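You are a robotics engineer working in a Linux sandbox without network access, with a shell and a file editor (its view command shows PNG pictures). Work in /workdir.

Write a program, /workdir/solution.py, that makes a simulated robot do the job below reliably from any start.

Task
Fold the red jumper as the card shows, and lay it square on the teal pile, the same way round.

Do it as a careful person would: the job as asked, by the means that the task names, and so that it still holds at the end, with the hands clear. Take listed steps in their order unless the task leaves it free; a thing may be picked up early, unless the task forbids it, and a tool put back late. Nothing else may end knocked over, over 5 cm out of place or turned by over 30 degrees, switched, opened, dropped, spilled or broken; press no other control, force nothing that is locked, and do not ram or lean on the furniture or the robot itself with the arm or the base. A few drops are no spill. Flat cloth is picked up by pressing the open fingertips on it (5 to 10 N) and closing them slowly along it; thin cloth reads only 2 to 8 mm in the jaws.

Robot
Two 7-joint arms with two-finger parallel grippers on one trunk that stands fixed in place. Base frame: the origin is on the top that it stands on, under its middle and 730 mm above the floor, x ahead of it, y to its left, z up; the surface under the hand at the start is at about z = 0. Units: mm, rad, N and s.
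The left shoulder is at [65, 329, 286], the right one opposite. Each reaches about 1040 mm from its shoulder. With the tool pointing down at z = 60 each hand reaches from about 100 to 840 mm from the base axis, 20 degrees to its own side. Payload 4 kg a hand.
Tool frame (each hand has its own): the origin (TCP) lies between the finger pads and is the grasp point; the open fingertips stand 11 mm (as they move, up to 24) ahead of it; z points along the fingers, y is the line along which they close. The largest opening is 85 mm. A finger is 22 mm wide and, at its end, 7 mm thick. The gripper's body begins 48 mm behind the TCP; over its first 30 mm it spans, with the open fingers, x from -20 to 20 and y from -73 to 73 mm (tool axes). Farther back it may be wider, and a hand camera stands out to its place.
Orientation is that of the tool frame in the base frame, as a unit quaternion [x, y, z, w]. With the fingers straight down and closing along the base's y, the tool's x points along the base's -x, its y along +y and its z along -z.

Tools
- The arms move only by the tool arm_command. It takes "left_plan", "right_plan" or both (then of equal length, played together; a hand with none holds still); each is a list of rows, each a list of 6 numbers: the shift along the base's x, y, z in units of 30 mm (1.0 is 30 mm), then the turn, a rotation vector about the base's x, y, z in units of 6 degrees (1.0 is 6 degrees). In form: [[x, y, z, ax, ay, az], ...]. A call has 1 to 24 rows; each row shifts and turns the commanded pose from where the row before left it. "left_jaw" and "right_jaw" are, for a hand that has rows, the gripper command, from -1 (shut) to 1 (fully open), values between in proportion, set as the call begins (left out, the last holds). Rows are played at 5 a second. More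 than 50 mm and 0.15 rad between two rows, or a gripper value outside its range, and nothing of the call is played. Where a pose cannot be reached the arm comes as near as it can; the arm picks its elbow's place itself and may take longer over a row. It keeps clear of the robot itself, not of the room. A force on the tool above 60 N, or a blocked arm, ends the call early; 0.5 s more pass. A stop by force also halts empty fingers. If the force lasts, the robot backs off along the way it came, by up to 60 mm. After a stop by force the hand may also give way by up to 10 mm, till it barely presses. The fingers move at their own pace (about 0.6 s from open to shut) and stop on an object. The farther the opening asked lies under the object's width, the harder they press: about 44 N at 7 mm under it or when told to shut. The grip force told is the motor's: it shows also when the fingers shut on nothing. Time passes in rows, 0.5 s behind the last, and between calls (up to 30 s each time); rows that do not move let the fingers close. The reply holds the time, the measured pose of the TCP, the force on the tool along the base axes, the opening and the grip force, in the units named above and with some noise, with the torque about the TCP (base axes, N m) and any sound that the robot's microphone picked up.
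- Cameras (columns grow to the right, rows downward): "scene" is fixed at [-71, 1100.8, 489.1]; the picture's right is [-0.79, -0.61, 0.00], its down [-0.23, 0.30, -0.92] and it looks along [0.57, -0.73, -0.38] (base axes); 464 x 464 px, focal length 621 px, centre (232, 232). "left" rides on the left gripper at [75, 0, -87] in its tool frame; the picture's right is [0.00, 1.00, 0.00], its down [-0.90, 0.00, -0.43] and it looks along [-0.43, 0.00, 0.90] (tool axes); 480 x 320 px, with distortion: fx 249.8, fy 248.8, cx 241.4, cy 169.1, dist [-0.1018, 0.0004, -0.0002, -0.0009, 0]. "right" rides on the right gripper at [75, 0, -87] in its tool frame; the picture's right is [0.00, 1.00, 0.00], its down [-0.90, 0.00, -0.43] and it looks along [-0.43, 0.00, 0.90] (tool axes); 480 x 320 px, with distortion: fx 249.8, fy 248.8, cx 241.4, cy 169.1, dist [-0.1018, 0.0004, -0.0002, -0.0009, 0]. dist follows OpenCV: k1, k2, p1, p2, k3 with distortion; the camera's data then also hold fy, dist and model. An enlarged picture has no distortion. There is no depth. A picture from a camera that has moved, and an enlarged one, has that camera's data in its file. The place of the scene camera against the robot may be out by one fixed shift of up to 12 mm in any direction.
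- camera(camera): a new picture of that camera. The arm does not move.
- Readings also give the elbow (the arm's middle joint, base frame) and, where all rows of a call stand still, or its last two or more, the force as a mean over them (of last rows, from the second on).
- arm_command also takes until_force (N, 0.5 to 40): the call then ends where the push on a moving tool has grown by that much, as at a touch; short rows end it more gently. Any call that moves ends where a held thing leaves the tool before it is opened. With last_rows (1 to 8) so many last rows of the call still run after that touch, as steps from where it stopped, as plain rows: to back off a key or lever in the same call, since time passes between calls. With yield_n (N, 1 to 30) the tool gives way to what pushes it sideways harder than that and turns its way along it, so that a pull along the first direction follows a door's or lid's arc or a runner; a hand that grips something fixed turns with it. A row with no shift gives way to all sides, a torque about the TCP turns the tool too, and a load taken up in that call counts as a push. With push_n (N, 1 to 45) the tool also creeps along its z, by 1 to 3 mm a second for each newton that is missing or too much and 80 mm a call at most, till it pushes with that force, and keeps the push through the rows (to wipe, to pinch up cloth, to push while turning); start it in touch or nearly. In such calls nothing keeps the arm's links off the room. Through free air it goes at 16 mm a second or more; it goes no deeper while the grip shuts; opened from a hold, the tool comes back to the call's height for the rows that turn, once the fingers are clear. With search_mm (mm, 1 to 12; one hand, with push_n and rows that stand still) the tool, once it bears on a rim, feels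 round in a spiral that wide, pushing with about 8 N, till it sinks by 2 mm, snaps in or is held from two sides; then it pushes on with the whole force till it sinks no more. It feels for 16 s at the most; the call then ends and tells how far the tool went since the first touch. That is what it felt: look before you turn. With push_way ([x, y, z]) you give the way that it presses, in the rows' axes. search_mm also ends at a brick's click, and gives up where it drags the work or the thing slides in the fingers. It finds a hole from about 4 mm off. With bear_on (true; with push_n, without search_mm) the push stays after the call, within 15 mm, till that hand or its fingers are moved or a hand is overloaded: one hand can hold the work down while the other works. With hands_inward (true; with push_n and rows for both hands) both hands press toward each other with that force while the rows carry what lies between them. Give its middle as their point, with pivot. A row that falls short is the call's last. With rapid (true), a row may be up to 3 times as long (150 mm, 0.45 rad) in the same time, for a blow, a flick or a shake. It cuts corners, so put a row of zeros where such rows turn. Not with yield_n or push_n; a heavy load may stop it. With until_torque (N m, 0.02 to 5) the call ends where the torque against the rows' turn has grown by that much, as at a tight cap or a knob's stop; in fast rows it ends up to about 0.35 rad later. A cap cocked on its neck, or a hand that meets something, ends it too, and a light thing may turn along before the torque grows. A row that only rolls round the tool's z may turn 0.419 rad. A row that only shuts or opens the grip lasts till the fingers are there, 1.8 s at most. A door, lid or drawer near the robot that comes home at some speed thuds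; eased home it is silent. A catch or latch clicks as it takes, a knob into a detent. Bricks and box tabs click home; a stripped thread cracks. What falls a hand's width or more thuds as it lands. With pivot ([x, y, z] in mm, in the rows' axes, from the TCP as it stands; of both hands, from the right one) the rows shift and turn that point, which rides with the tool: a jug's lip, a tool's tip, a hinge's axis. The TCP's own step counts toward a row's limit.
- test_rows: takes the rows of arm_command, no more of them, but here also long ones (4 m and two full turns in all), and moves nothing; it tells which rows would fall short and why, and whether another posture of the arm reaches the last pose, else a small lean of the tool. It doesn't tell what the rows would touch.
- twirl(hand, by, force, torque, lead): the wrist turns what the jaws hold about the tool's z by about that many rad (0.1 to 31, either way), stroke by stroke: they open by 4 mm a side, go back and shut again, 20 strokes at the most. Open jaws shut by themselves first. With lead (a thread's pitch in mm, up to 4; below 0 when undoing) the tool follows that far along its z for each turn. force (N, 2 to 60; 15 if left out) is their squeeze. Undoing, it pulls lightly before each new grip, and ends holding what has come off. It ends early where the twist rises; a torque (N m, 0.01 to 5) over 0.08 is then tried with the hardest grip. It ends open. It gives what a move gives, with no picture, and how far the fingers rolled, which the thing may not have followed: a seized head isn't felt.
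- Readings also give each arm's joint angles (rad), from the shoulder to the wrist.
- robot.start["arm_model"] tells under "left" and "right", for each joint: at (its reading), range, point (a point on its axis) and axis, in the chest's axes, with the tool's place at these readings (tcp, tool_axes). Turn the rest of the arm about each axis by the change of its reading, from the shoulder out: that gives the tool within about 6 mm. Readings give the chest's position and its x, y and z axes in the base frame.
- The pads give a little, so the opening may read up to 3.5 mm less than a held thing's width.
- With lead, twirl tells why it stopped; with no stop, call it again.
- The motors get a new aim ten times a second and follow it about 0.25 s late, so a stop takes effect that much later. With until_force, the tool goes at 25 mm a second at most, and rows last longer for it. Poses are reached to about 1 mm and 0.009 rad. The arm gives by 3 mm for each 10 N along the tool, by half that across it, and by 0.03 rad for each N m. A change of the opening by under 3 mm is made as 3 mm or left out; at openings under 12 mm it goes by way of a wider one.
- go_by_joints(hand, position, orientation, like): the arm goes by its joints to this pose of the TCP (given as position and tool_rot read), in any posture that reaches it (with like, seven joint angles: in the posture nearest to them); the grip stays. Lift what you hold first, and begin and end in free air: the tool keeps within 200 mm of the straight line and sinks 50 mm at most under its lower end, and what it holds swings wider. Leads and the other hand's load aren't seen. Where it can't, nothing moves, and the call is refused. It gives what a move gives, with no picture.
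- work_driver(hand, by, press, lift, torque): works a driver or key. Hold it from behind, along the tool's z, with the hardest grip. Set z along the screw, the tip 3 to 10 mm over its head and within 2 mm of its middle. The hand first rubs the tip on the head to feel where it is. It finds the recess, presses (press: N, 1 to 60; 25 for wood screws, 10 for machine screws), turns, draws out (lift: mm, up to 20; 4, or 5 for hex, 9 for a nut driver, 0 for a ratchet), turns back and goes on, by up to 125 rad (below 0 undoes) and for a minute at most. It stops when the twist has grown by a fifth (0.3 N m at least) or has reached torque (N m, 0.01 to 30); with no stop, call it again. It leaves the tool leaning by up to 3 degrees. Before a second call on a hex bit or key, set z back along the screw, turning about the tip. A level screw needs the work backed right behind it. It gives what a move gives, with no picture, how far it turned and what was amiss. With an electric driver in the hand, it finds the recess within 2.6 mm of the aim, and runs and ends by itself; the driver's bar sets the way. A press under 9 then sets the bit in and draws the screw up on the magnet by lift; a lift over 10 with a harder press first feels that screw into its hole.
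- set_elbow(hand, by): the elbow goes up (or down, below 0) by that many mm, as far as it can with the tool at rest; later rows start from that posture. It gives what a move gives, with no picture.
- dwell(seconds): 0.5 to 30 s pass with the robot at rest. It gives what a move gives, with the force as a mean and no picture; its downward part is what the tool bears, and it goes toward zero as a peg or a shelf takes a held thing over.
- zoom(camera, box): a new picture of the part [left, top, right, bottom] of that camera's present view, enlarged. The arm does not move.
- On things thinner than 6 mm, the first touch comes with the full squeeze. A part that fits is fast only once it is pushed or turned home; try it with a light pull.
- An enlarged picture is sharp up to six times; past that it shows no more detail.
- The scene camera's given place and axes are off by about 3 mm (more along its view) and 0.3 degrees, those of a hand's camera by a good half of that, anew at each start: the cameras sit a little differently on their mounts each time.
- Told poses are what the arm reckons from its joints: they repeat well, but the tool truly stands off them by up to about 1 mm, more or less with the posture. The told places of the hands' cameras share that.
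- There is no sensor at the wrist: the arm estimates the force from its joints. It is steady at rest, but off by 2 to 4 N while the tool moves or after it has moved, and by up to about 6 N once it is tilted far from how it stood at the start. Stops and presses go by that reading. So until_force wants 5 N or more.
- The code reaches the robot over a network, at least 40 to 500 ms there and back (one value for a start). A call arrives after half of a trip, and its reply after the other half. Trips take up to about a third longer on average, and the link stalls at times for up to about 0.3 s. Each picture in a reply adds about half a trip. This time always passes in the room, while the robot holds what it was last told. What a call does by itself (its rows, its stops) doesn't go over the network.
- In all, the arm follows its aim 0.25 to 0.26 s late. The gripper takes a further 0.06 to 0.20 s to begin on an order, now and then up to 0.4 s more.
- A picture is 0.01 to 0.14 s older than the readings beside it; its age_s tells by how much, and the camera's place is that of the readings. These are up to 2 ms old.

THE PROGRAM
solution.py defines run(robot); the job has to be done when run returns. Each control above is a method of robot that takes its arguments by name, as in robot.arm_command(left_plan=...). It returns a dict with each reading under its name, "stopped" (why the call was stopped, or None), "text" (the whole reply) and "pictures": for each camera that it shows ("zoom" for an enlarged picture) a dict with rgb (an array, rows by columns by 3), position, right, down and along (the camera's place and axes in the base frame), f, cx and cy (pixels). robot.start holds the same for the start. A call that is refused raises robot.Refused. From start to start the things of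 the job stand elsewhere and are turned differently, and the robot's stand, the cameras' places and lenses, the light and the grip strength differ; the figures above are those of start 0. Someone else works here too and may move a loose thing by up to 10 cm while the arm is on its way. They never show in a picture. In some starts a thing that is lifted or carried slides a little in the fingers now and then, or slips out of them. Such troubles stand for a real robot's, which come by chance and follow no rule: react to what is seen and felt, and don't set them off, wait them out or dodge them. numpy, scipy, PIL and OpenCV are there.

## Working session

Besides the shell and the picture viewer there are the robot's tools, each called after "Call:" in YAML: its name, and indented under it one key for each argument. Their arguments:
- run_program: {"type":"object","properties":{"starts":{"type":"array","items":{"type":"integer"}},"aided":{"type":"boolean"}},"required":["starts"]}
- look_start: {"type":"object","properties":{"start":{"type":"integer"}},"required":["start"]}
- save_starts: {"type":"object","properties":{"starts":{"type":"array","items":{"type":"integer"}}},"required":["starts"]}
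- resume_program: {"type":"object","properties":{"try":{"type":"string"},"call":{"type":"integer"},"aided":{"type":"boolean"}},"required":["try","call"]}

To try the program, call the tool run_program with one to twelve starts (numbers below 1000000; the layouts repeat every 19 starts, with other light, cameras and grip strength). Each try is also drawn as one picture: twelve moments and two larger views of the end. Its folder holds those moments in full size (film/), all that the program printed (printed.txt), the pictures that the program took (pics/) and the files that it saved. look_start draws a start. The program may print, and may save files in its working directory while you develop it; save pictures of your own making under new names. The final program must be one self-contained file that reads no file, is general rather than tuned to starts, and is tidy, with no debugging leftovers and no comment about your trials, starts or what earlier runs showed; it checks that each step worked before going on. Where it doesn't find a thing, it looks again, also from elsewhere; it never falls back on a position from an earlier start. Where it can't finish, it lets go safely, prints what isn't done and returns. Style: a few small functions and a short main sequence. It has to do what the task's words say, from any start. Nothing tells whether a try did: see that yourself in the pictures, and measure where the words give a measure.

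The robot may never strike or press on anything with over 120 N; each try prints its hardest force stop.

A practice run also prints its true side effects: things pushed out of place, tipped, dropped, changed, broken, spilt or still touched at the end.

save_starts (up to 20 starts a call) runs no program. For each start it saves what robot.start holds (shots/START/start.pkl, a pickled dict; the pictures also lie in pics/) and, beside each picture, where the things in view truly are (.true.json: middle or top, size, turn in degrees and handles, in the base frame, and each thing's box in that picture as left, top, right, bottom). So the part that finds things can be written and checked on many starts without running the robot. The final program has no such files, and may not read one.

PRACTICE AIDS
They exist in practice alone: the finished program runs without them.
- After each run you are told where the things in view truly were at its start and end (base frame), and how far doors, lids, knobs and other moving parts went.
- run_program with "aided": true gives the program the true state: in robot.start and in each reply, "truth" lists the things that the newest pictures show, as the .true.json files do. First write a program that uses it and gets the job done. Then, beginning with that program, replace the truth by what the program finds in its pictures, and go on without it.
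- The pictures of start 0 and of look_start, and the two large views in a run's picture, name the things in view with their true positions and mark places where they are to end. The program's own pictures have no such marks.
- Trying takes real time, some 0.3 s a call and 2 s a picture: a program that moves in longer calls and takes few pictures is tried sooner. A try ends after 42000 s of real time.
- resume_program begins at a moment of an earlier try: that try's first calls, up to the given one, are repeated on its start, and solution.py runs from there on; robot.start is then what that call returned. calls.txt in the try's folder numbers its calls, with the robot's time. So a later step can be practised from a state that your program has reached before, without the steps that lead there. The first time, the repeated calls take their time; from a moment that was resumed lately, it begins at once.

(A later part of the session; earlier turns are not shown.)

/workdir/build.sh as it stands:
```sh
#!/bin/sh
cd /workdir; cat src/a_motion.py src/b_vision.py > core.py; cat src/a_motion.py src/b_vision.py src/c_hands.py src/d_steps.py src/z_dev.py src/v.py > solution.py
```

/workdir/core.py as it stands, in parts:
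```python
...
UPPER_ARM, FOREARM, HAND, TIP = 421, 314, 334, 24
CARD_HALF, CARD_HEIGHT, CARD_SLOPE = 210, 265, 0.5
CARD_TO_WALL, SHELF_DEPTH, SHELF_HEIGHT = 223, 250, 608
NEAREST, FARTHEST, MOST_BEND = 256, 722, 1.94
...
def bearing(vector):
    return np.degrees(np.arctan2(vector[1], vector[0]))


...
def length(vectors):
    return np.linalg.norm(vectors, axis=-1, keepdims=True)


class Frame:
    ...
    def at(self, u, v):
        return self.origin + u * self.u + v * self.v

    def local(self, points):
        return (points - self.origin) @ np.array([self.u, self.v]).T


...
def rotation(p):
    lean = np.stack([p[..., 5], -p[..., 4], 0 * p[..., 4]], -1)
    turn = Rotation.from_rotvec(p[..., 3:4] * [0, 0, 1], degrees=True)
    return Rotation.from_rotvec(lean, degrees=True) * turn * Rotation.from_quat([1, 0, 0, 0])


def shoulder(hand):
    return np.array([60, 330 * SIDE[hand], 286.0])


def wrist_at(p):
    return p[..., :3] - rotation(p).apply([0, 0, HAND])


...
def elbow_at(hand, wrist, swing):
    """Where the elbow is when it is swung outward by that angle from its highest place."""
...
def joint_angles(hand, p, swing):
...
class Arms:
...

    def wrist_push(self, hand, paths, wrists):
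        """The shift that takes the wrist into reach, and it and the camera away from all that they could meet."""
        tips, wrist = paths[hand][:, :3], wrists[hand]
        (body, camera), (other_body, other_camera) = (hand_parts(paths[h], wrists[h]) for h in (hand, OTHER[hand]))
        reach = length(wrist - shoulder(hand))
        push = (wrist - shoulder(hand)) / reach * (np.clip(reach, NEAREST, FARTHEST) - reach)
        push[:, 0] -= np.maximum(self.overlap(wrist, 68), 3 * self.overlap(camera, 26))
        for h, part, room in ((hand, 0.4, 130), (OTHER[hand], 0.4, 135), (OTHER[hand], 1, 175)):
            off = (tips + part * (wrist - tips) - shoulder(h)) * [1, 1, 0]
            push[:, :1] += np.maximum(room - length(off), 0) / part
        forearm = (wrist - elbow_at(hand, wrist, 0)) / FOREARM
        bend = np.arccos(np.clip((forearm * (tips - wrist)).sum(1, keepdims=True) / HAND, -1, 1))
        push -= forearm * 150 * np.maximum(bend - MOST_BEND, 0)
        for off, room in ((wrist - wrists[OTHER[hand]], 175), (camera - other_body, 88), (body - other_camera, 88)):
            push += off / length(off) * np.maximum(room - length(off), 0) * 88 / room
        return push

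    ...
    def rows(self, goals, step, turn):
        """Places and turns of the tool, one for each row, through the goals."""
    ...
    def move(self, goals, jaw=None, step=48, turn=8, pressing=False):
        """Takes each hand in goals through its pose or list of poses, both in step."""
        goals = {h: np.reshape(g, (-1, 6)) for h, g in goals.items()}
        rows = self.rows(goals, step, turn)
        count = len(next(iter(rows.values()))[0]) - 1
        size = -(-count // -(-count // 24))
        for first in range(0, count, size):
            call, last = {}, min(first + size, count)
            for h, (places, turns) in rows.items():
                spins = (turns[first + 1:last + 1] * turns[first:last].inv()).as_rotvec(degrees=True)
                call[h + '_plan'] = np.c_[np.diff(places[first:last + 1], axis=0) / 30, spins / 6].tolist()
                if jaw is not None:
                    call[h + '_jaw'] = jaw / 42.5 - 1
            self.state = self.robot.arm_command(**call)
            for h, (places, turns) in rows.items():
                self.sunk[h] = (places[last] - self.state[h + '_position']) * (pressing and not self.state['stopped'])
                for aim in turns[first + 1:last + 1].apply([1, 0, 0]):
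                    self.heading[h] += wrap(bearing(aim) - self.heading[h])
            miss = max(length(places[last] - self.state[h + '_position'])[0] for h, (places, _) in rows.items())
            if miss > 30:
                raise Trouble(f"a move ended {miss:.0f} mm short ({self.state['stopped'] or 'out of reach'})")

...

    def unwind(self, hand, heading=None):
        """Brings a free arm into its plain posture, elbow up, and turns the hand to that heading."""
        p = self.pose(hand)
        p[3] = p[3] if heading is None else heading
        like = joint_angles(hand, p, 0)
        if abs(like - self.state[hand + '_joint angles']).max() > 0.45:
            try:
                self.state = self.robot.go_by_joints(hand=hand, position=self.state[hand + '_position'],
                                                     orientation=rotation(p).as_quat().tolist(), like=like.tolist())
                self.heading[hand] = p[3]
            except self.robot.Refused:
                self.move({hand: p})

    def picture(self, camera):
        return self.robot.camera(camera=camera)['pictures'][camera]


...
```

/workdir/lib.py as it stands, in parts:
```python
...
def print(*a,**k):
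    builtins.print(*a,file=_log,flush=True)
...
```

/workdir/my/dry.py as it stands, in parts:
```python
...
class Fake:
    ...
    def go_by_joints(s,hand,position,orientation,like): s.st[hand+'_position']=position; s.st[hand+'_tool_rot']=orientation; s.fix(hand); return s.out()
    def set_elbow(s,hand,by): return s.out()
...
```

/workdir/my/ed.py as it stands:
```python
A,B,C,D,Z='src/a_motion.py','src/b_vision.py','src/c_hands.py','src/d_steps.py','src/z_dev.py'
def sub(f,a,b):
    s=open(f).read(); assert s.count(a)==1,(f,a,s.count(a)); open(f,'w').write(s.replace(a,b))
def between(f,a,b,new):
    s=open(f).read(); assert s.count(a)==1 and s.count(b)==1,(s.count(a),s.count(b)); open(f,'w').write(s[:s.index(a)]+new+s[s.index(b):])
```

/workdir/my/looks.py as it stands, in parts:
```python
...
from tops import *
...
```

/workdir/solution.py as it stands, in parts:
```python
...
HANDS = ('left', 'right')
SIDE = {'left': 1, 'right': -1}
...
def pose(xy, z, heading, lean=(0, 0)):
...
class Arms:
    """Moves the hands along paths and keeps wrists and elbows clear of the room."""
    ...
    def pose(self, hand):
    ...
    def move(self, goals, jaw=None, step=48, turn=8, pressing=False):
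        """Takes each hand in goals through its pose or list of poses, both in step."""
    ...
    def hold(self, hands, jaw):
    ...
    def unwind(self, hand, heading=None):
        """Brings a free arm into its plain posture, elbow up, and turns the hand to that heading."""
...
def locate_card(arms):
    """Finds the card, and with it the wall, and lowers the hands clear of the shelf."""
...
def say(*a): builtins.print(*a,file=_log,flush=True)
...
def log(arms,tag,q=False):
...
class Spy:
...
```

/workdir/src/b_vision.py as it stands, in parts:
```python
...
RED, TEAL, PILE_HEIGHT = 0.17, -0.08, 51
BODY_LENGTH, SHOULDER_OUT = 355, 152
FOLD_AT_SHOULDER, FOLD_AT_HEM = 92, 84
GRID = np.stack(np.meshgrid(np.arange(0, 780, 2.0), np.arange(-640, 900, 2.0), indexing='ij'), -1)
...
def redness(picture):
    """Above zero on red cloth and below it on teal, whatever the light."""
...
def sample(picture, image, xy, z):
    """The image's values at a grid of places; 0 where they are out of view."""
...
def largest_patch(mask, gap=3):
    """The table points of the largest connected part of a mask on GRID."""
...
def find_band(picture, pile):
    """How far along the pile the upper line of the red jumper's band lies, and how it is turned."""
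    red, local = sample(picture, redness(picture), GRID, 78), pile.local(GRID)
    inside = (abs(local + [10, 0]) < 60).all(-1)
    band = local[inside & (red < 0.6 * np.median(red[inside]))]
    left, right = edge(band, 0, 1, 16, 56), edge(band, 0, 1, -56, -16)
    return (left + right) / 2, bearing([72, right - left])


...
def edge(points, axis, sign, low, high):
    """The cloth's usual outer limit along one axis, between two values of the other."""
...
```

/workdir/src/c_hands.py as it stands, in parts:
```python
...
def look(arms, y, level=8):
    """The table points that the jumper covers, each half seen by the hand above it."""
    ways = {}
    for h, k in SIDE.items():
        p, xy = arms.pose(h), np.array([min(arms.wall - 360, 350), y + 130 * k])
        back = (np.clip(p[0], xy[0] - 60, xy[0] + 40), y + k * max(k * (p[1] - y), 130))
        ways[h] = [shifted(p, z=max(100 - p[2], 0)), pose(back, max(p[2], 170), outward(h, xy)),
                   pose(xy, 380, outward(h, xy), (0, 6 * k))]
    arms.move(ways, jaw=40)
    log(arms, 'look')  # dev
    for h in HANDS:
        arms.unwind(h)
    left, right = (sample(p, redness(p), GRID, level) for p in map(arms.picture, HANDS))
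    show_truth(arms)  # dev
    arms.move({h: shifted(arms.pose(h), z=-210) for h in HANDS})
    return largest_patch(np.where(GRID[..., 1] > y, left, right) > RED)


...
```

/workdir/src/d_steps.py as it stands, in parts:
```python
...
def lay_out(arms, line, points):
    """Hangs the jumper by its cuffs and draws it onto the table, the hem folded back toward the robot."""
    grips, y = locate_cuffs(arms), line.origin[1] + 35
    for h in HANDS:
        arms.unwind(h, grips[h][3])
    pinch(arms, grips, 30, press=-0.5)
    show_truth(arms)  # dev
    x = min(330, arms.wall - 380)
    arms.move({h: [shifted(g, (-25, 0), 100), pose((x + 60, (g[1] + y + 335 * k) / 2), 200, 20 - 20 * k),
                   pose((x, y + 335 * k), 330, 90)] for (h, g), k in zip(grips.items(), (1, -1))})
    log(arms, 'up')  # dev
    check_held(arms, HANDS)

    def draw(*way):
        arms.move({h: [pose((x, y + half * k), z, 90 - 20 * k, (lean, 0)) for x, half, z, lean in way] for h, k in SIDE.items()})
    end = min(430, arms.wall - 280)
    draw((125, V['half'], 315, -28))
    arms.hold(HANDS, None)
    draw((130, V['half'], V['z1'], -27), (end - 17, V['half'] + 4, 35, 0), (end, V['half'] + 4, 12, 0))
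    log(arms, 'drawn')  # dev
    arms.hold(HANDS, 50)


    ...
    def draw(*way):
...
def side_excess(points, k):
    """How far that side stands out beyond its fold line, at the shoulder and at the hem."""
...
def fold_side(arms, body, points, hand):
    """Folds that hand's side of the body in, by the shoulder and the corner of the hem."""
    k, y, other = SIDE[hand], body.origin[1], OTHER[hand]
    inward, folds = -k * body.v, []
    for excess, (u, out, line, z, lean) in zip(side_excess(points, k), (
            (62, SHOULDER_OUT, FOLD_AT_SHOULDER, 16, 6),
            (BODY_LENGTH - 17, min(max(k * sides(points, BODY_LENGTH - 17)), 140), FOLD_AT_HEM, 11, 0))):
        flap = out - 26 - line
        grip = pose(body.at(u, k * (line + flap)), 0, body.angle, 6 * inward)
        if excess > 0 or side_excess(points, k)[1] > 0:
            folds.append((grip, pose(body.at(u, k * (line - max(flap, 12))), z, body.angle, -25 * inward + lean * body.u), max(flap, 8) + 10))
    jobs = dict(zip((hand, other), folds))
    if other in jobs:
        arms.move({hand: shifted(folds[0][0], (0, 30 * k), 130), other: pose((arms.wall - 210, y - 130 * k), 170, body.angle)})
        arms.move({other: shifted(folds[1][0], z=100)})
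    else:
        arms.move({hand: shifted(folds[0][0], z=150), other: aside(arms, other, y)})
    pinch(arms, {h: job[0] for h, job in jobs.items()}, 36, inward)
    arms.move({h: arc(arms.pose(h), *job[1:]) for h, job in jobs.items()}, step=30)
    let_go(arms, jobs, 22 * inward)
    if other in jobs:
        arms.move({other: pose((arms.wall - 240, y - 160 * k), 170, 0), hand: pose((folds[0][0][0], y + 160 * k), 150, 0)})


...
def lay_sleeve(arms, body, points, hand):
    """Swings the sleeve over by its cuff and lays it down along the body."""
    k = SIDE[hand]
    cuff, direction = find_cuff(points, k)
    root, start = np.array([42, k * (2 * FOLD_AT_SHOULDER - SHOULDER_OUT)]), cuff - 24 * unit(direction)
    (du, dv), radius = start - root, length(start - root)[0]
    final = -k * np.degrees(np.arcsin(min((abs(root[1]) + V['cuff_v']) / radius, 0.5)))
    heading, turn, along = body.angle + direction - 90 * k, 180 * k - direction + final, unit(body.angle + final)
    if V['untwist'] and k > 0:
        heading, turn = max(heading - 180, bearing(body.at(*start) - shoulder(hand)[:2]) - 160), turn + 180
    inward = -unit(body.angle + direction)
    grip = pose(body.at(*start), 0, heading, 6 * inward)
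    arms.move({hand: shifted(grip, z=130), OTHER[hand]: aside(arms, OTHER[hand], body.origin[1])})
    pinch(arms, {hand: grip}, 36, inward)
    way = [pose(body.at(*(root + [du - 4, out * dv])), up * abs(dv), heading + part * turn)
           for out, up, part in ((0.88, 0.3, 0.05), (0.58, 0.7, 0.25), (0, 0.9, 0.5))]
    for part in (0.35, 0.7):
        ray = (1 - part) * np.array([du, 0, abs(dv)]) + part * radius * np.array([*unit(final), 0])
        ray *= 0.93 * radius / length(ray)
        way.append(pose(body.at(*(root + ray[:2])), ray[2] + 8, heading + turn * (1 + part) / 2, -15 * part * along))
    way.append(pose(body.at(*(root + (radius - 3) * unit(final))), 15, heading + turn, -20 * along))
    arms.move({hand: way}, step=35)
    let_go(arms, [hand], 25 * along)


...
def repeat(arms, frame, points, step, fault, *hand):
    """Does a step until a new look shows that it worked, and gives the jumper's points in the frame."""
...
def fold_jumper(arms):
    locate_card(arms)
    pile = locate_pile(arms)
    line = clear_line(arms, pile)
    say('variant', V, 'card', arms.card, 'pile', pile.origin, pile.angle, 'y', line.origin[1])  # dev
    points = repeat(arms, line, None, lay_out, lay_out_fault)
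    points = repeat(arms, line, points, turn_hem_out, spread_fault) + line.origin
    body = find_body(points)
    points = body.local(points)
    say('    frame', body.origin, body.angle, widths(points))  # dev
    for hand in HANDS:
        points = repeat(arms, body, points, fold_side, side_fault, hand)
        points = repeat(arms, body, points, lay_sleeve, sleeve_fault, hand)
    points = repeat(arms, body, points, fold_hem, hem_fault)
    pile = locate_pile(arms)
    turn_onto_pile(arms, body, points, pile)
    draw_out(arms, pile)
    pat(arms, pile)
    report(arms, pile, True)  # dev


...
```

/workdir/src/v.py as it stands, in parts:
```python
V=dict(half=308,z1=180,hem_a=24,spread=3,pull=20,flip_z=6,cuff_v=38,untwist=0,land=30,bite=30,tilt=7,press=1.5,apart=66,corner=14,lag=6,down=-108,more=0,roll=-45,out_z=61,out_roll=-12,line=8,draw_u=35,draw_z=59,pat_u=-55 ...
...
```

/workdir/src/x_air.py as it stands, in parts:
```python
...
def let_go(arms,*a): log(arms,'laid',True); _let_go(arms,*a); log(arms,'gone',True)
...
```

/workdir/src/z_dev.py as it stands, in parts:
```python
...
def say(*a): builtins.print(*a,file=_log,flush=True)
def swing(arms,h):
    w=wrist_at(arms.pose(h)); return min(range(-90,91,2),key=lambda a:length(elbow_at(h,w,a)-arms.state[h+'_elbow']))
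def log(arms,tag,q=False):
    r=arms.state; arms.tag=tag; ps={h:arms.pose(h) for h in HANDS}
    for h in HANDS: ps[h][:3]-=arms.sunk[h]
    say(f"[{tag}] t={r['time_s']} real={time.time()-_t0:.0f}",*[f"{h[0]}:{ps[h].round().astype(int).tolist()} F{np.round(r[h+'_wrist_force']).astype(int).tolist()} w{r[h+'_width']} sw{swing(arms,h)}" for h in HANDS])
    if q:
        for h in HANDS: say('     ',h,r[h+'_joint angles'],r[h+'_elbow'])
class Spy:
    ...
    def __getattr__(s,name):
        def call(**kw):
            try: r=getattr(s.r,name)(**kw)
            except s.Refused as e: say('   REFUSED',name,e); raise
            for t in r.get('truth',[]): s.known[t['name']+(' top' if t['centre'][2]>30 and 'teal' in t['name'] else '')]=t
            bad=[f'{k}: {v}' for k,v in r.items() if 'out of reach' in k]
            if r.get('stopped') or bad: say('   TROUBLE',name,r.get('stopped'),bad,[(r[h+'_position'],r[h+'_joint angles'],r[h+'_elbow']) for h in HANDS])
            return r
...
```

View /workdir/my/m.png

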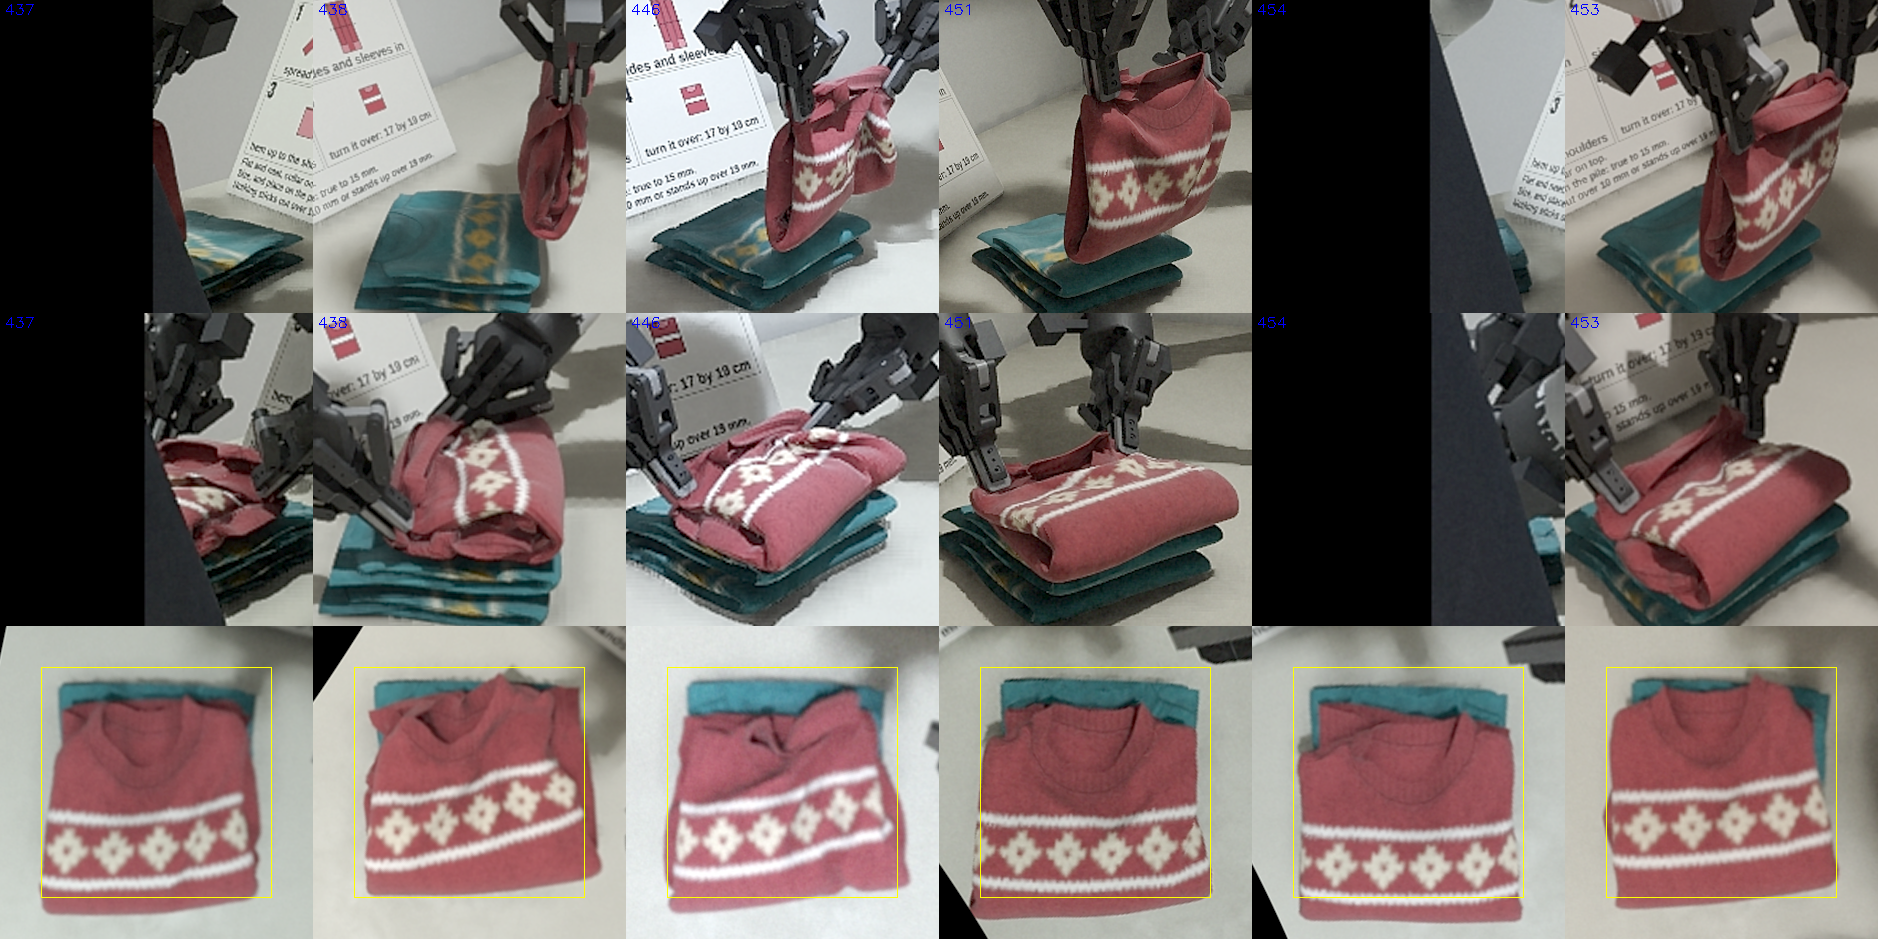

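```bash
cd /workdir
cat > src/x_elbow.py <<'E'
import pickle
def run(robot):
    try:
        rec=[]
        class Rec(Spy):
            def __getattr__(s,name):
                f=Spy.__getattr__(s,name)
                def call(**kw):
                    r=f(**kw); rec.append((name,kw,{k:v for k,v in r.items() if k not in('pictures','text','truth')})); return r
                return call
        arms=Arms(Rec(robot)); locate_card(arms)
        def el(h,by):
            arms.state=arms.robot.set_elbow(hand=h,by=by); log(arms,f'elbow {h} {by}'); say('    ',arms.state[h+'_elbow'],arms.state[h+'_joint angles'],arms.state['stopped'])
        def go(x,y,z,hd,lean=(0,0)):
            arms.move({h:pose((x,y*k),z,hd*k,(lean[0],lean[1]*k)) for h,k in SIDE.items()}); log(arms,'go')
        go(420,160,150,60)
        for h in HANDS: arms.unwind(h)
        for h in HANDS: el(h,-50); el(h,100); el(h,-50); el(h,100)
        go(420,160,150,0); go(420,160,150,-60); go(350,260,150,-60,(0,25))
        for h in HANDS: el(h,-40); el(h,100); el(h,-50); el(h,100)
        go(420,160,150,0); go(560,130,120,0); go(560,130,120,90); go(300,130,120,90); go(300,130,330,90); go(420,160,150,0,(0,25)); go(420,160,150,0,(25,0)); go(420,160,150,0,(-20,0)); go(420,160,150,0)
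        for h in HANDS: el(h,-80)
        for _ in range(3): arms.hold(HANDS,None)
        log(arms,'rest')
        go(560,130,120,0); go(560,130,120,90); go(300,130,120,90); go(420,160,150,0); go(420,160,150,60); go(420,160,150,0)
        pickle.dump((robot.start['arm_model'],rec),open('rec.pkl','wb'))
    except Exception: say(traceback.format_exc())
E
./build.sh && cat src/x_elbow.py >> solution.py
```

```text
(no output)
```

Call:
run_program:
  starts: [25]
  aided: true

```text
start 25: the program ran to its end; ended at 127 s after 44 calls; force stops 0; side effects: none; picture: runs/026_start25/film.png
truly, at the start (base frame, mm): red jumper middle [479.0, -91.0, 24.0], its own corners (two of the hem, then the upper outer ends) [[520.0, -2.0, 5.0], [540.0, -199.0, 3.0], [491.0, -139.0, 9.0], [426.0, -80.0, 3.0]], the middle of its top edge [549.0, -86.0, 1.0], 20% lying open; folded teal jumper middle [331.0, 268.0, 38.0], turned -66.0 degrees; folding card middle [614.0, 325.0, 133.0], turned -89.0 degrees; folded teal jumper middle [331.0, 287.0, 13.0], turned -69.0 degrees
truly, at the end (base frame, mm): red jumper middle [479.0, -91.0, 24.0], its own corners (two of the hem, then the upper outer ends) [[520.0, -2.0, 5.0], [540.0, -199.0, 3.0], [491.0, -139.0, 9.0], [426.0, -80.0, 3.0]], the middle of its top edge [549.0, -86.0, 1.0], 20% lying open; folded teal jumper middle [331.0, 268.0, 38.0], turned -66.0 degrees; folded teal jumper middle [331.0, 287.0, 13.0], turned -69.0 degrees; folding card middle [615.0, 325.0, 133.0], turned -89.0 degrees
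```

```bash
cd /workdir && sed -E 's/ real=[0-9]+//; s/ F\[[^]]*\] w[0-9.]+//g' runs/026_start25/log.txt | cut -c1-150; ls runs/026_start25
```

```text
[go] t=27.8 l:[420, 159, 150, 60, 0, 0] sw0 r:[419, -160, 150, -60, 0, 0] sw2
[elbow left -50] t=31.0 l:[420, 159, 150, 60, 0, 0] sw-36 r:[419, -160, 149, -60, 0, 0] sw2
     [147.9, 107.0, 631.9] [1.234, 0.592, 1.19, 1.895, -0.625, 1.094, -0.836] None
   TROUBLE set_elbow None ['left hand out of reach, approached as far as the arm can: row 1'] [([420.5, 158.6, 174.2], [0.658, 0.372, 0.291, 1.876, -0
[elbow left 100] t=33.8 l:[420, 159, 150, 60, 0, 0] sw-6 r:[419, -160, 150, -60, 0, 0] sw2
     [186.1, 240.2, 677.1] [0.658, 0.372, 0.291, 1.876, -0.134, 0.911, -1.347] None
[elbow left -50] t=36.5 l:[420, 159, 150, 60, 0, 0] sw-36 r:[419, -160, 150, -60, 0, 0] sw2
     [148.0, 107.2, 631.9] [1.234, 0.59, 1.19, 1.895, -0.623, 1.091, -0.838] None
   TROUBLE set_elbow None ['left hand out of reach, approached as far as the arm can: row 1'] [([420.5, 158.6, 174.2], [0.665, 0.374, 0.3, 1.876, -0.1
[elbow left 100] t=39.3 l:[420, 159, 150, 60, 0, 0] sw-6 r:[419, -160, 150, -60, 0, 0] sw2
     [184.9, 239.1, 677.0] [0.665, 0.374, 0.3, 1.876, -0.14, 0.913, -1.344] None
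[elbow right -50] t=42.3 l:[420, 159, 150, 60, 0, 0] sw-6 r:[419, -161, 150, -60, 0, 0] sw36
     [290.0, -407.1, 629.8] [-0.288, 0.627, -1.105, 1.852, 0.641, 1.07, -2.117] None
   TROUBLE set_elbow None ['right hand out of reach, approached as far as the arm can: row 1'] [([420.3, 158.6, 173.9], [0.667, 0.374, 0.302, 1.876, -
[elbow right 100] t=44.7 l:[420, 159, 150, 60, 0, 0] sw-6 r:[419, -160, 150, -60, 0, 0] sw12
     [221.9, -315.0, 674.0] [0.129, 0.403, -0.415, 1.866, 0.201, 0.913, -1.684] None
[elbow right -50] t=47.1 l:[420, 159, 150, 60, 0, 0] sw-6 r:[419, -161, 150, -60, 0, 0] sw36
     [290.0, -408.1, 629.0] [-0.29, 0.628, -1.108, 1.852, 0.642, 1.072, -2.119] None
   TROUBLE set_elbow None ['right hand out of reach, approached as far as the arm can: row 1'] [([420.3, 158.6, 173.9], [0.667, 0.374, 0.302, 1.876, -
[elbow right 100] t=49.4 l:[420, 159, 150, 60, 0, 0] sw-6 r:[419, -160, 150, -60, 0, 0] sw10
     [220.9, -314.0, 674.0] [0.136, 0.401, -0.407, 1.864, 0.195, 0.913, -1.681] None
[go] t=52.7 l:[420, 161, 150, 0, 0, 0] sw0 r:[420, -160, 150, 0, 0, 0] sw18
[go] t=55.2 l:[420, 161, 150, -60, 0, 0] sw6 r:[420, -160, 150, 60, 0, 0] sw28
[go] t=57.2 l:[350, 260, 151, -60, 0, 25] sw4 r:[350, -260, 150, 60, 0, -25] sw22
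[elbow left -40] t=60.0 l:[350, 259, 150, -60, 0, 25] sw30 r:[351, -260, 150, 60, 0, -25] sw22
     [279.0, 358.0, 644.1] [-0.087, 0.565, -1.012, 2.012, 0.749, 1.323, -0.272] None
   TROUBLE set_elbow None ['left hand out of reach, approached as far as the arm can: row 1'] [([349.9, 248.8, 172.0], [0.422, 0.367, -0.262, 2.028, 0
[elbow left 100] t=62.5 l:[350, 259, 150, -60, 0, 25] sw6 r:[350, -260, 150, 60, 0, -25] sw22
     [197.8, 274.0, 679.0] [0.422, 0.367, -0.262, 2.028, 0.48, 1.101, 0.07] None
[elbow left -50] t=65.2 l:[350, 259, 150, -60, 0, 25] sw36 r:[351, -260, 150, 60, 0, -25] sw22
     [299.0, 373.0, 630.1] [-0.141, 0.628, -1.127, 2.012, 0.796, 1.386, -0.34] None
   TROUBLE set_elbow None ['left hand out of reach, approached as far as the arm can: row 1'] [([349.9, 248.8, 172.0], [0.278, 0.393, -0.456, 2.025, 0
[elbow left 100] t=67.6 l:[350, 259, 150, -60, 0, 25] sw12 r:[350, -260, 150, 60, 0, -25] sw22
     [214.1, 293.1, 675.9] [0.278, 0.393, -0.456, 2.025, 0.541, 1.14, -0.005] None
[elbow right -40] t=69.3 l:[350, 259, 150, -60, 0, 25] sw12 r:[350, -260, 150, 60, 0, -25] sw38
     [309.9, -381.1, 620.9] [-0.166, 0.663, -1.175, 2.007, 0.819, 1.421, -0.372] None
   TROUBLE set_elbow None ['right hand out of reach, approached as far as the arm can: row 1'] [([349.9, 248.9, 171.9], [0.276, 0.391, -0.456, 2.025, 
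[elbow right 100] t=71.8 l:[350, 259, 150, -60, 0, 25] sw12 r:[350, -260, 150, 60, 0, -25] sw12
     [215.0, -293.1, 675.0] [0.271, 0.394, -0.459, 2.021, 0.543, 1.141, -0.005] None
[elbow right -50] t=74.2 l:[350, 259, 150, -60, 0, 25] sw12 r:[351, -260, 150, 60, 0, -25] sw36
     [298.1, -373.1, 630.1] [-0.141, 0.627, -1.117, 2.009, 0.792, 1.384, -0.335] None
   TROUBLE set_elbow None ['right hand out of reach, approached as far as the arm can: row 1'] [([349.9, 248.9, 171.9], [0.276, 0.391, -0.456, 2.025, 
[elbow right 100] t=76.5 l:[350, 259, 150, -60, 0, 25] sw12 r:[350, -260, 150, 60, 0, -25] sw12
     [215.0, -293.0, 674.8] [0.274, 0.394, -0.454, 2.021, 0.541, 1.14, -0.003] None
[go] t=79.3 l:[421, 160, 151, 0, 0, 0] sw8 r:[420, -160, 150, 0, 0, 0] sw8
[go] t=81.9 l:[560, 131, 119, 0, 35, 0] sw-14 r:[559, -130, 120, 0, 0, 0] sw12
[go] t=85.4 l:[560, 129, 120, 90, 0, 0] sw-2 r:[561, -130, 120, -90, 0, 0] sw-4
[go] t=87.7 l:[299, 130, 120, 90, 0, 0] sw0 r:[300, -131, 120, -90, 0, 0] sw0
[go] t=89.8 l:[300, 131, 330, 90, 0, 0] sw2 r:[300, -130, 330, -90, 0, 0] sw0
[go] t=93.1 l:[420, 159, 150, 0, 0, 10] sw4 r:[421, -160, 149, 0, 0, -15] sw2
[go] t=94.9 l:[421, 160, 150, 0, 25, 0] sw-2 r:[419, -160, 150, 0, 25, 0] sw0
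[go] t=97.4 l:[420, 159, 151, 0, -20, 0] sw8 r:[421, -160, 151, 0, -20, 0] sw8
[go] t=98.9 l:[420, 160, 150, 0, 0, 0] sw6 r:[420, -160, 150, 0, 0, 0] sw6
[elbow left -80] t=102.0 l:[420, 160, 150, 0, 0, 0] sw46 r:[420, -160, 150, 0, 0, 0] sw6
     [319.0, 434.0, 600.9] [-0.346, 0.74, -1.276, 1.841, 0.77, 1.176, -1.194] None
[elbow right -80] t=105.1 l:[420, 160, 150, 0, 0, 0] sw46 r:[420, -161, 150, 0, 0, 0] sw46
     [317.0, -432.2, 602.9] [-0.344, 0.731, -1.264, 1.843, 0.763, 1.166, -1.189] None
[rest] t=108.5 l:[420, 160, 150, 0, 0, 0] sw46 r:[420, -160, 150, 0, 0, 0] sw46
[go] t=110.9 l:[561, 130, 121, 0, 35, 0] sw26 r:[561, -130, 120, 0, 0, 0] sw52
[go] t=114.4 l:[559, 131, 119, 90, 0, 0] sw34 r:[561, -130, 121, -90, 0, 0] sw34
[go] t=117.3 l:[301, 130, 120, 90, 0, 0] sw22 r:[301, -130, 120, -90, 0, 0] sw22
[go] t=121.3 l:[420, 160, 150, 0, 0, 0] sw48 r:[419, -160, 149, 0, 0, 0] sw48
[go] t=123.8 l:[420, 160, 150, 60, 0, 0] sw32 r:[420, -159, 150, -60, 0, 0] sw34
[go] t=126.4 l:[420, 160, 150, 0, 0, 0] sw48 r:[420, -161, 150, 0, 0, 0] sw48
calls.txt
film
film.png
log.txt
pics
printed.txt
rec.pkl
solution.py
```

```bash
cd /workdir && for d in runs/025_*; do echo -n "L$(( ${d: -3} % 19 )) "; grep variant $d/log.txt | sed 's/.*} //' | cut -c1-30; done | tr '\n' ';'; echo
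python3 - <<'E'
import sys; sys.path.insert(0,'my')
from ed import *
sub(A,"CARD_TO_WALL, SHELF_DEPTH, SHELF_HEIGHT = 223, 250, 608","CARD_TO_WALL, CARD_TO_CORNER, SHELF_DEPTH, SHELF_HEIGHT = 223, 1180, 250, 608")
sub(A,"    def wrist_push(",'''    def swing(self, hand):
        """By how much the elbow is swung outward now."""
        wrist = wrist_at(self.pose(hand))
        return min(range(-90, 91, 2), key=lambda a: length(elbow_at(hand, wrist, a) - self.state[hand + '_elbow'])[0])

    def elbow_overlap(self, hand, wrists, swing, margin):
        """How far the arm would reach into the shelf or the side wall, its elbow swung by about that angle."""
        depths = [0]
        for angle in swing + np.linspace(-margin, margin, 5):
            elbows = elbow_at(hand, wrists, angle)
            for part, radius in ((0, 86), (0.35, 62)):
                x, y, z = (elbows + part * (wrists - elbows)).T
                gap = np.hypot(np.maximum(self.wall - SHELF_DEPTH - x, 0), np.maximum(abs(z - SHELF_HEIGHT - 10) - 10, 0))
                depths += [np.max(radius - gap), np.max(self.card[1] - CARD_TO_CORNER + 1.55 * radius - y)]
        return max(depths)

    def clear_swing(self, hand, wrists, near):
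        return min(range(-24, 64, 3), key=lambda a: self.elbow_overlap(hand, wrists, a, 13) + abs(a - near) / 20)

    def swing_elbow(self, hand, swing):
        """Lifts or lowers the elbow toward that swing, as far as that goes without passing over the top."""
        wrist, now = wrist_at(self.pose(hand)), self.swing(hand)
        aim = np.sign(now) * max(swing * np.sign(now), 12)
        if abs(aim - now) > 5 and (swing * now > 0 or abs(now) > 12):
            by = elbow_at(hand, wrist, aim)[2] - elbow_at(hand, wrist, now)[2]
            self.state = self.robot.set_elbow(hand=hand, by=float(by))

    def mind_elbow(self, hand, wrists):
        """Swings the elbow out of the way of what it would meet with the wrist at these places."""
        now = self.swing(hand)
        if self.elbow_overlap(hand, wrists, now, 6) > 0:
            swing = self.clear_swing(hand, wrists, now)
            say('    elbow', hand, now, '->', swing, wrists[-1].round())  # dev
            self.swing_elbow(hand, swing)
            if self.pose(hand)[2] > 45 and abs(self.swing(hand) - swing) > 8:
                self.go_by_joints(hand, self.pose(hand), np.clip(swing, -12, 12))
                self.swing_elbow(hand, swing)

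    def wrist_push(''')
sub(A,"""        size = -(-count // -(-count // 24))
        for first in range(0, count, size):
            call, last = {}, min(first + size, count)
            for h, (places, turns) in rows.items():
""","""        wrists = {h: places - turns.apply([0, 0, HAND - TIP]) for h, (places, turns) in rows.items()}
        tight = any(self.elbow_overlap(h, wrists[h], self.swing(h), 22) > 0 for h in rows)
        size = -(-count // -(-count // (6 if tight else 24)))
        for first in range(0, count, size):
            call, last = {}, min(first + size, count)
            for h, (places, turns) in rows.items():
                self.mind_elbow(h, wrists[h][first:last + 1])
""")
between(A,"    def unwind(","    def picture(",'''    def go_by_joints(self, hand, p, swing):
        try:
            self.state = self.robot.go_by_joints(hand=hand, position=self.state[hand + '_position'],
                                                 orientation=rotation(p).as_quat().tolist(),
                                                 like=joint_angles(hand, p, swing).tolist())
            self.heading[hand] = p[3]
        except self.robot.Refused:
            return

    def unwind(self, hand, heading=None):
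        """Brings a free arm into its plain posture, elbow up as far as there is room, and turns the hand."""
        p = self.pose(hand)
        p[3] = p[3] if heading is None else heading
        swing = self.clear_swing(hand, wrist_at(p)[None], 0)
        self.swing_elbow(hand, swing)
        if abs(joint_angles(hand, p, swing) - self.state[hand + '_joint angles']).max() > 0.45:
            self.go_by_joints(hand, p, swing)
        if abs(self.heading[hand] - p[3]) > 30:
            self.move({hand: p})

''')
# look: unwind before rising
sub(C,"""    arms.move(ways, jaw=40)
    log(arms, 'look')  # dev
    for h in HANDS:
        arms.unwind(h)
""","""    for part in (slice(2), 2):
        arms.move({h: way[part] for h, way in ways.items()}, jaw=40)
        for h in HANDS:
            arms.unwind(h)
    log(arms, 'look')  # dev
""")
sub(B,"FOLD_AT_SHOULDER, FOLD_AT_HEM = 92, 84","FOLD_AT_SHOULDER, FOLD_AT_HEM = 94, 78")
between(B,"    red, local = sample(picture, redness(picture), GRID, 78)","    left, right = edge(band","""    red, local = sample(picture, redness(picture), GRID, 78), pile.local(GRID)
    collar = edge(pile.local(largest_patch(red > RED, 15)), 0, 1, -60, 60)
    inside = (abs(local[..., 1]) < 60) & (abs(local[..., 0] - collar + 85) < 45)
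    band = local[inside & (red < 0.6 * np.median(red[inside]))]
""")
sub(D,"""    end = min(430, arms.wall - 280)
    draw((125, V['half'], 315, -28))
    arms.hold(HANDS, None)
    draw((130, V['half'], V['z1'], -27),""","""    start, end = np.interp(abs(y), [60, 100], [146, 125]), min(430, arms.wall - 275)
    draw((start, V['half'], 315, -28))
    arms.hold(HANDS, None)
    draw((start + 3, V['half'], V['z1'], -27),""")
sub(D,"        if excess > 0 or side_excess(points, k)[1] > 0:\n","        if excess > 0:\n")
sub(D,"let_go(arms, jobs, 22 * inward)","let_go(arms, jobs, V['sweep'] * inward)")
sub(D,"""    for hand in HANDS:
        points = repeat(arms, body, points, fold_side, side_fault, hand)
        points = repeat(arms, body, points, lay_sleeve, sleeve_fault, hand)
""","""    for step, fault in ((fold_side, side_fault), (lay_sleeve, sleeve_fault)):
        for hand in HANDS:
            points = repeat(arms, body, points, step, fault, hand)
""")
sub(D,"""    if V['untwist'] and k > 0:
        heading, turn = max(heading - 180, bearing(body.at(*start) - shoulder(hand)[:2]) - 160), turn + 180
""","")
sub(Z,"""def swing(arms,h):
    w=wrist_at(arms.pose(h)); return min(range(-90,91,2),key=lambda a:length(elbow_at(h,w,a)-arms.state[h+'_elbow']))
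""","")
sub(Z,"sw{swing(arms,h)}","sw{arms.swing(h)}")
sub(Z,"if r.get('stopped') or bad:","if r.get('stopped') or (bad and name!='set_elbow'):")
E
sed -n '/^def side_excess/,/^def side_fault/p' src/d_steps.py
```

```text
L0 card [472. 596.] pile [288.2 6;L1 card [520. 668.] pile [331.8 6;L2 card [468. 308.] pile [272.4 4;L3 card [516. 404.] pile [327.1 4;L6 card [524. 320.] pile [328.3 2;L8 card [520. 416.] pile [332.5 4;L9 card [520. 700.] pile [325.6 6;L13 card [516. 680.] pile [327.6 6;L14 card [476. 668.] pile [278.3 6;L15 card [520. 440.] pile [323. 40;L16 card [516. 424.] pile [321. 44;L17 card [520. 616.] pile [329.2 6;
def side_excess(points, k):
    """How far that side stands out beyond its fold line, at the shoulder and at the hem."""
    return (max(k * sides(points, 48)) - FOLD_AT_SHOULDER - 18,
            max(k * sides(points, BODY_LENGTH - 17)) - FOLD_AT_HEM - 18)


def fold_side(arms, body, points, hand):
    """Folds that hand's side of the body in, by the shoulder and the corner of the hem."""
    k, y, other = SIDE[hand], body.origin[1], OTHER[hand]
    inward, folds = -k * body.v, []
    for excess, (u, out, line, z, lean) in zip(side_excess(points, k), (
            (62, SHOULDER_OUT, FOLD_AT_SHOULDER, 16, 6),
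            (BODY_LENGTH - 17, min(max(k * sides(points, BODY_LENGTH - 17)), 140), FOLD_AT_HEM, 11, 0))):
        flap = out - 26 - line
        grip = pose(body.at(u, k * (line + flap)), 0, body.angle, 6 * inward)
        if excess > 0:
            folds.append((grip, pose(body.at(u, k * (line - max(flap, 12))), z, body.angle, -25 * inward + lean * body.u), max(flap, 8) + 10))
    jobs = dict(zip((hand, other), folds))
    if other in jobs:
        arms.move({hand: shifted(folds[0][0], (0, 30 * k), 130), other: pose((arms.wall - 210, y - 130 * k), 170, body.angle)})
        arms.move({other: shifted(folds[1][0], z=100)})
    else:
        arms.move({hand: shifted(folds[0][0], z=150), other: aside(arms, other, y)})
    pinch(arms, {h: job[0] for h, job in jobs.items()}, 36, inward)
    arms.move({h: arc(arms.pose(h), *job[1:]) for h, job in jobs.items()}, step=30)
    let_go(arms, jobs, V['sweep'] * inward)
    if other in jobs:
        arms.move({other: pose((arms.wall - 240, y - 160 * k), 170, 0), hand: pose((folds[0][0][0], y + 160 * k), 150, 0)})


def side_fault(points, hand):
```

```bash
cd /workdir && BOX="(190,680,-190,130)" RES=1.2 python3 my/looks.py 7 025 "437 438 445 446 451 452 453" -2 -1 && python3 - <<'E'
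import cv2,numpy as np
a=cv2.imread('/workdir/my/m.png'); print(a.shape)
E
```

```text
(818, 1869, 3)
```

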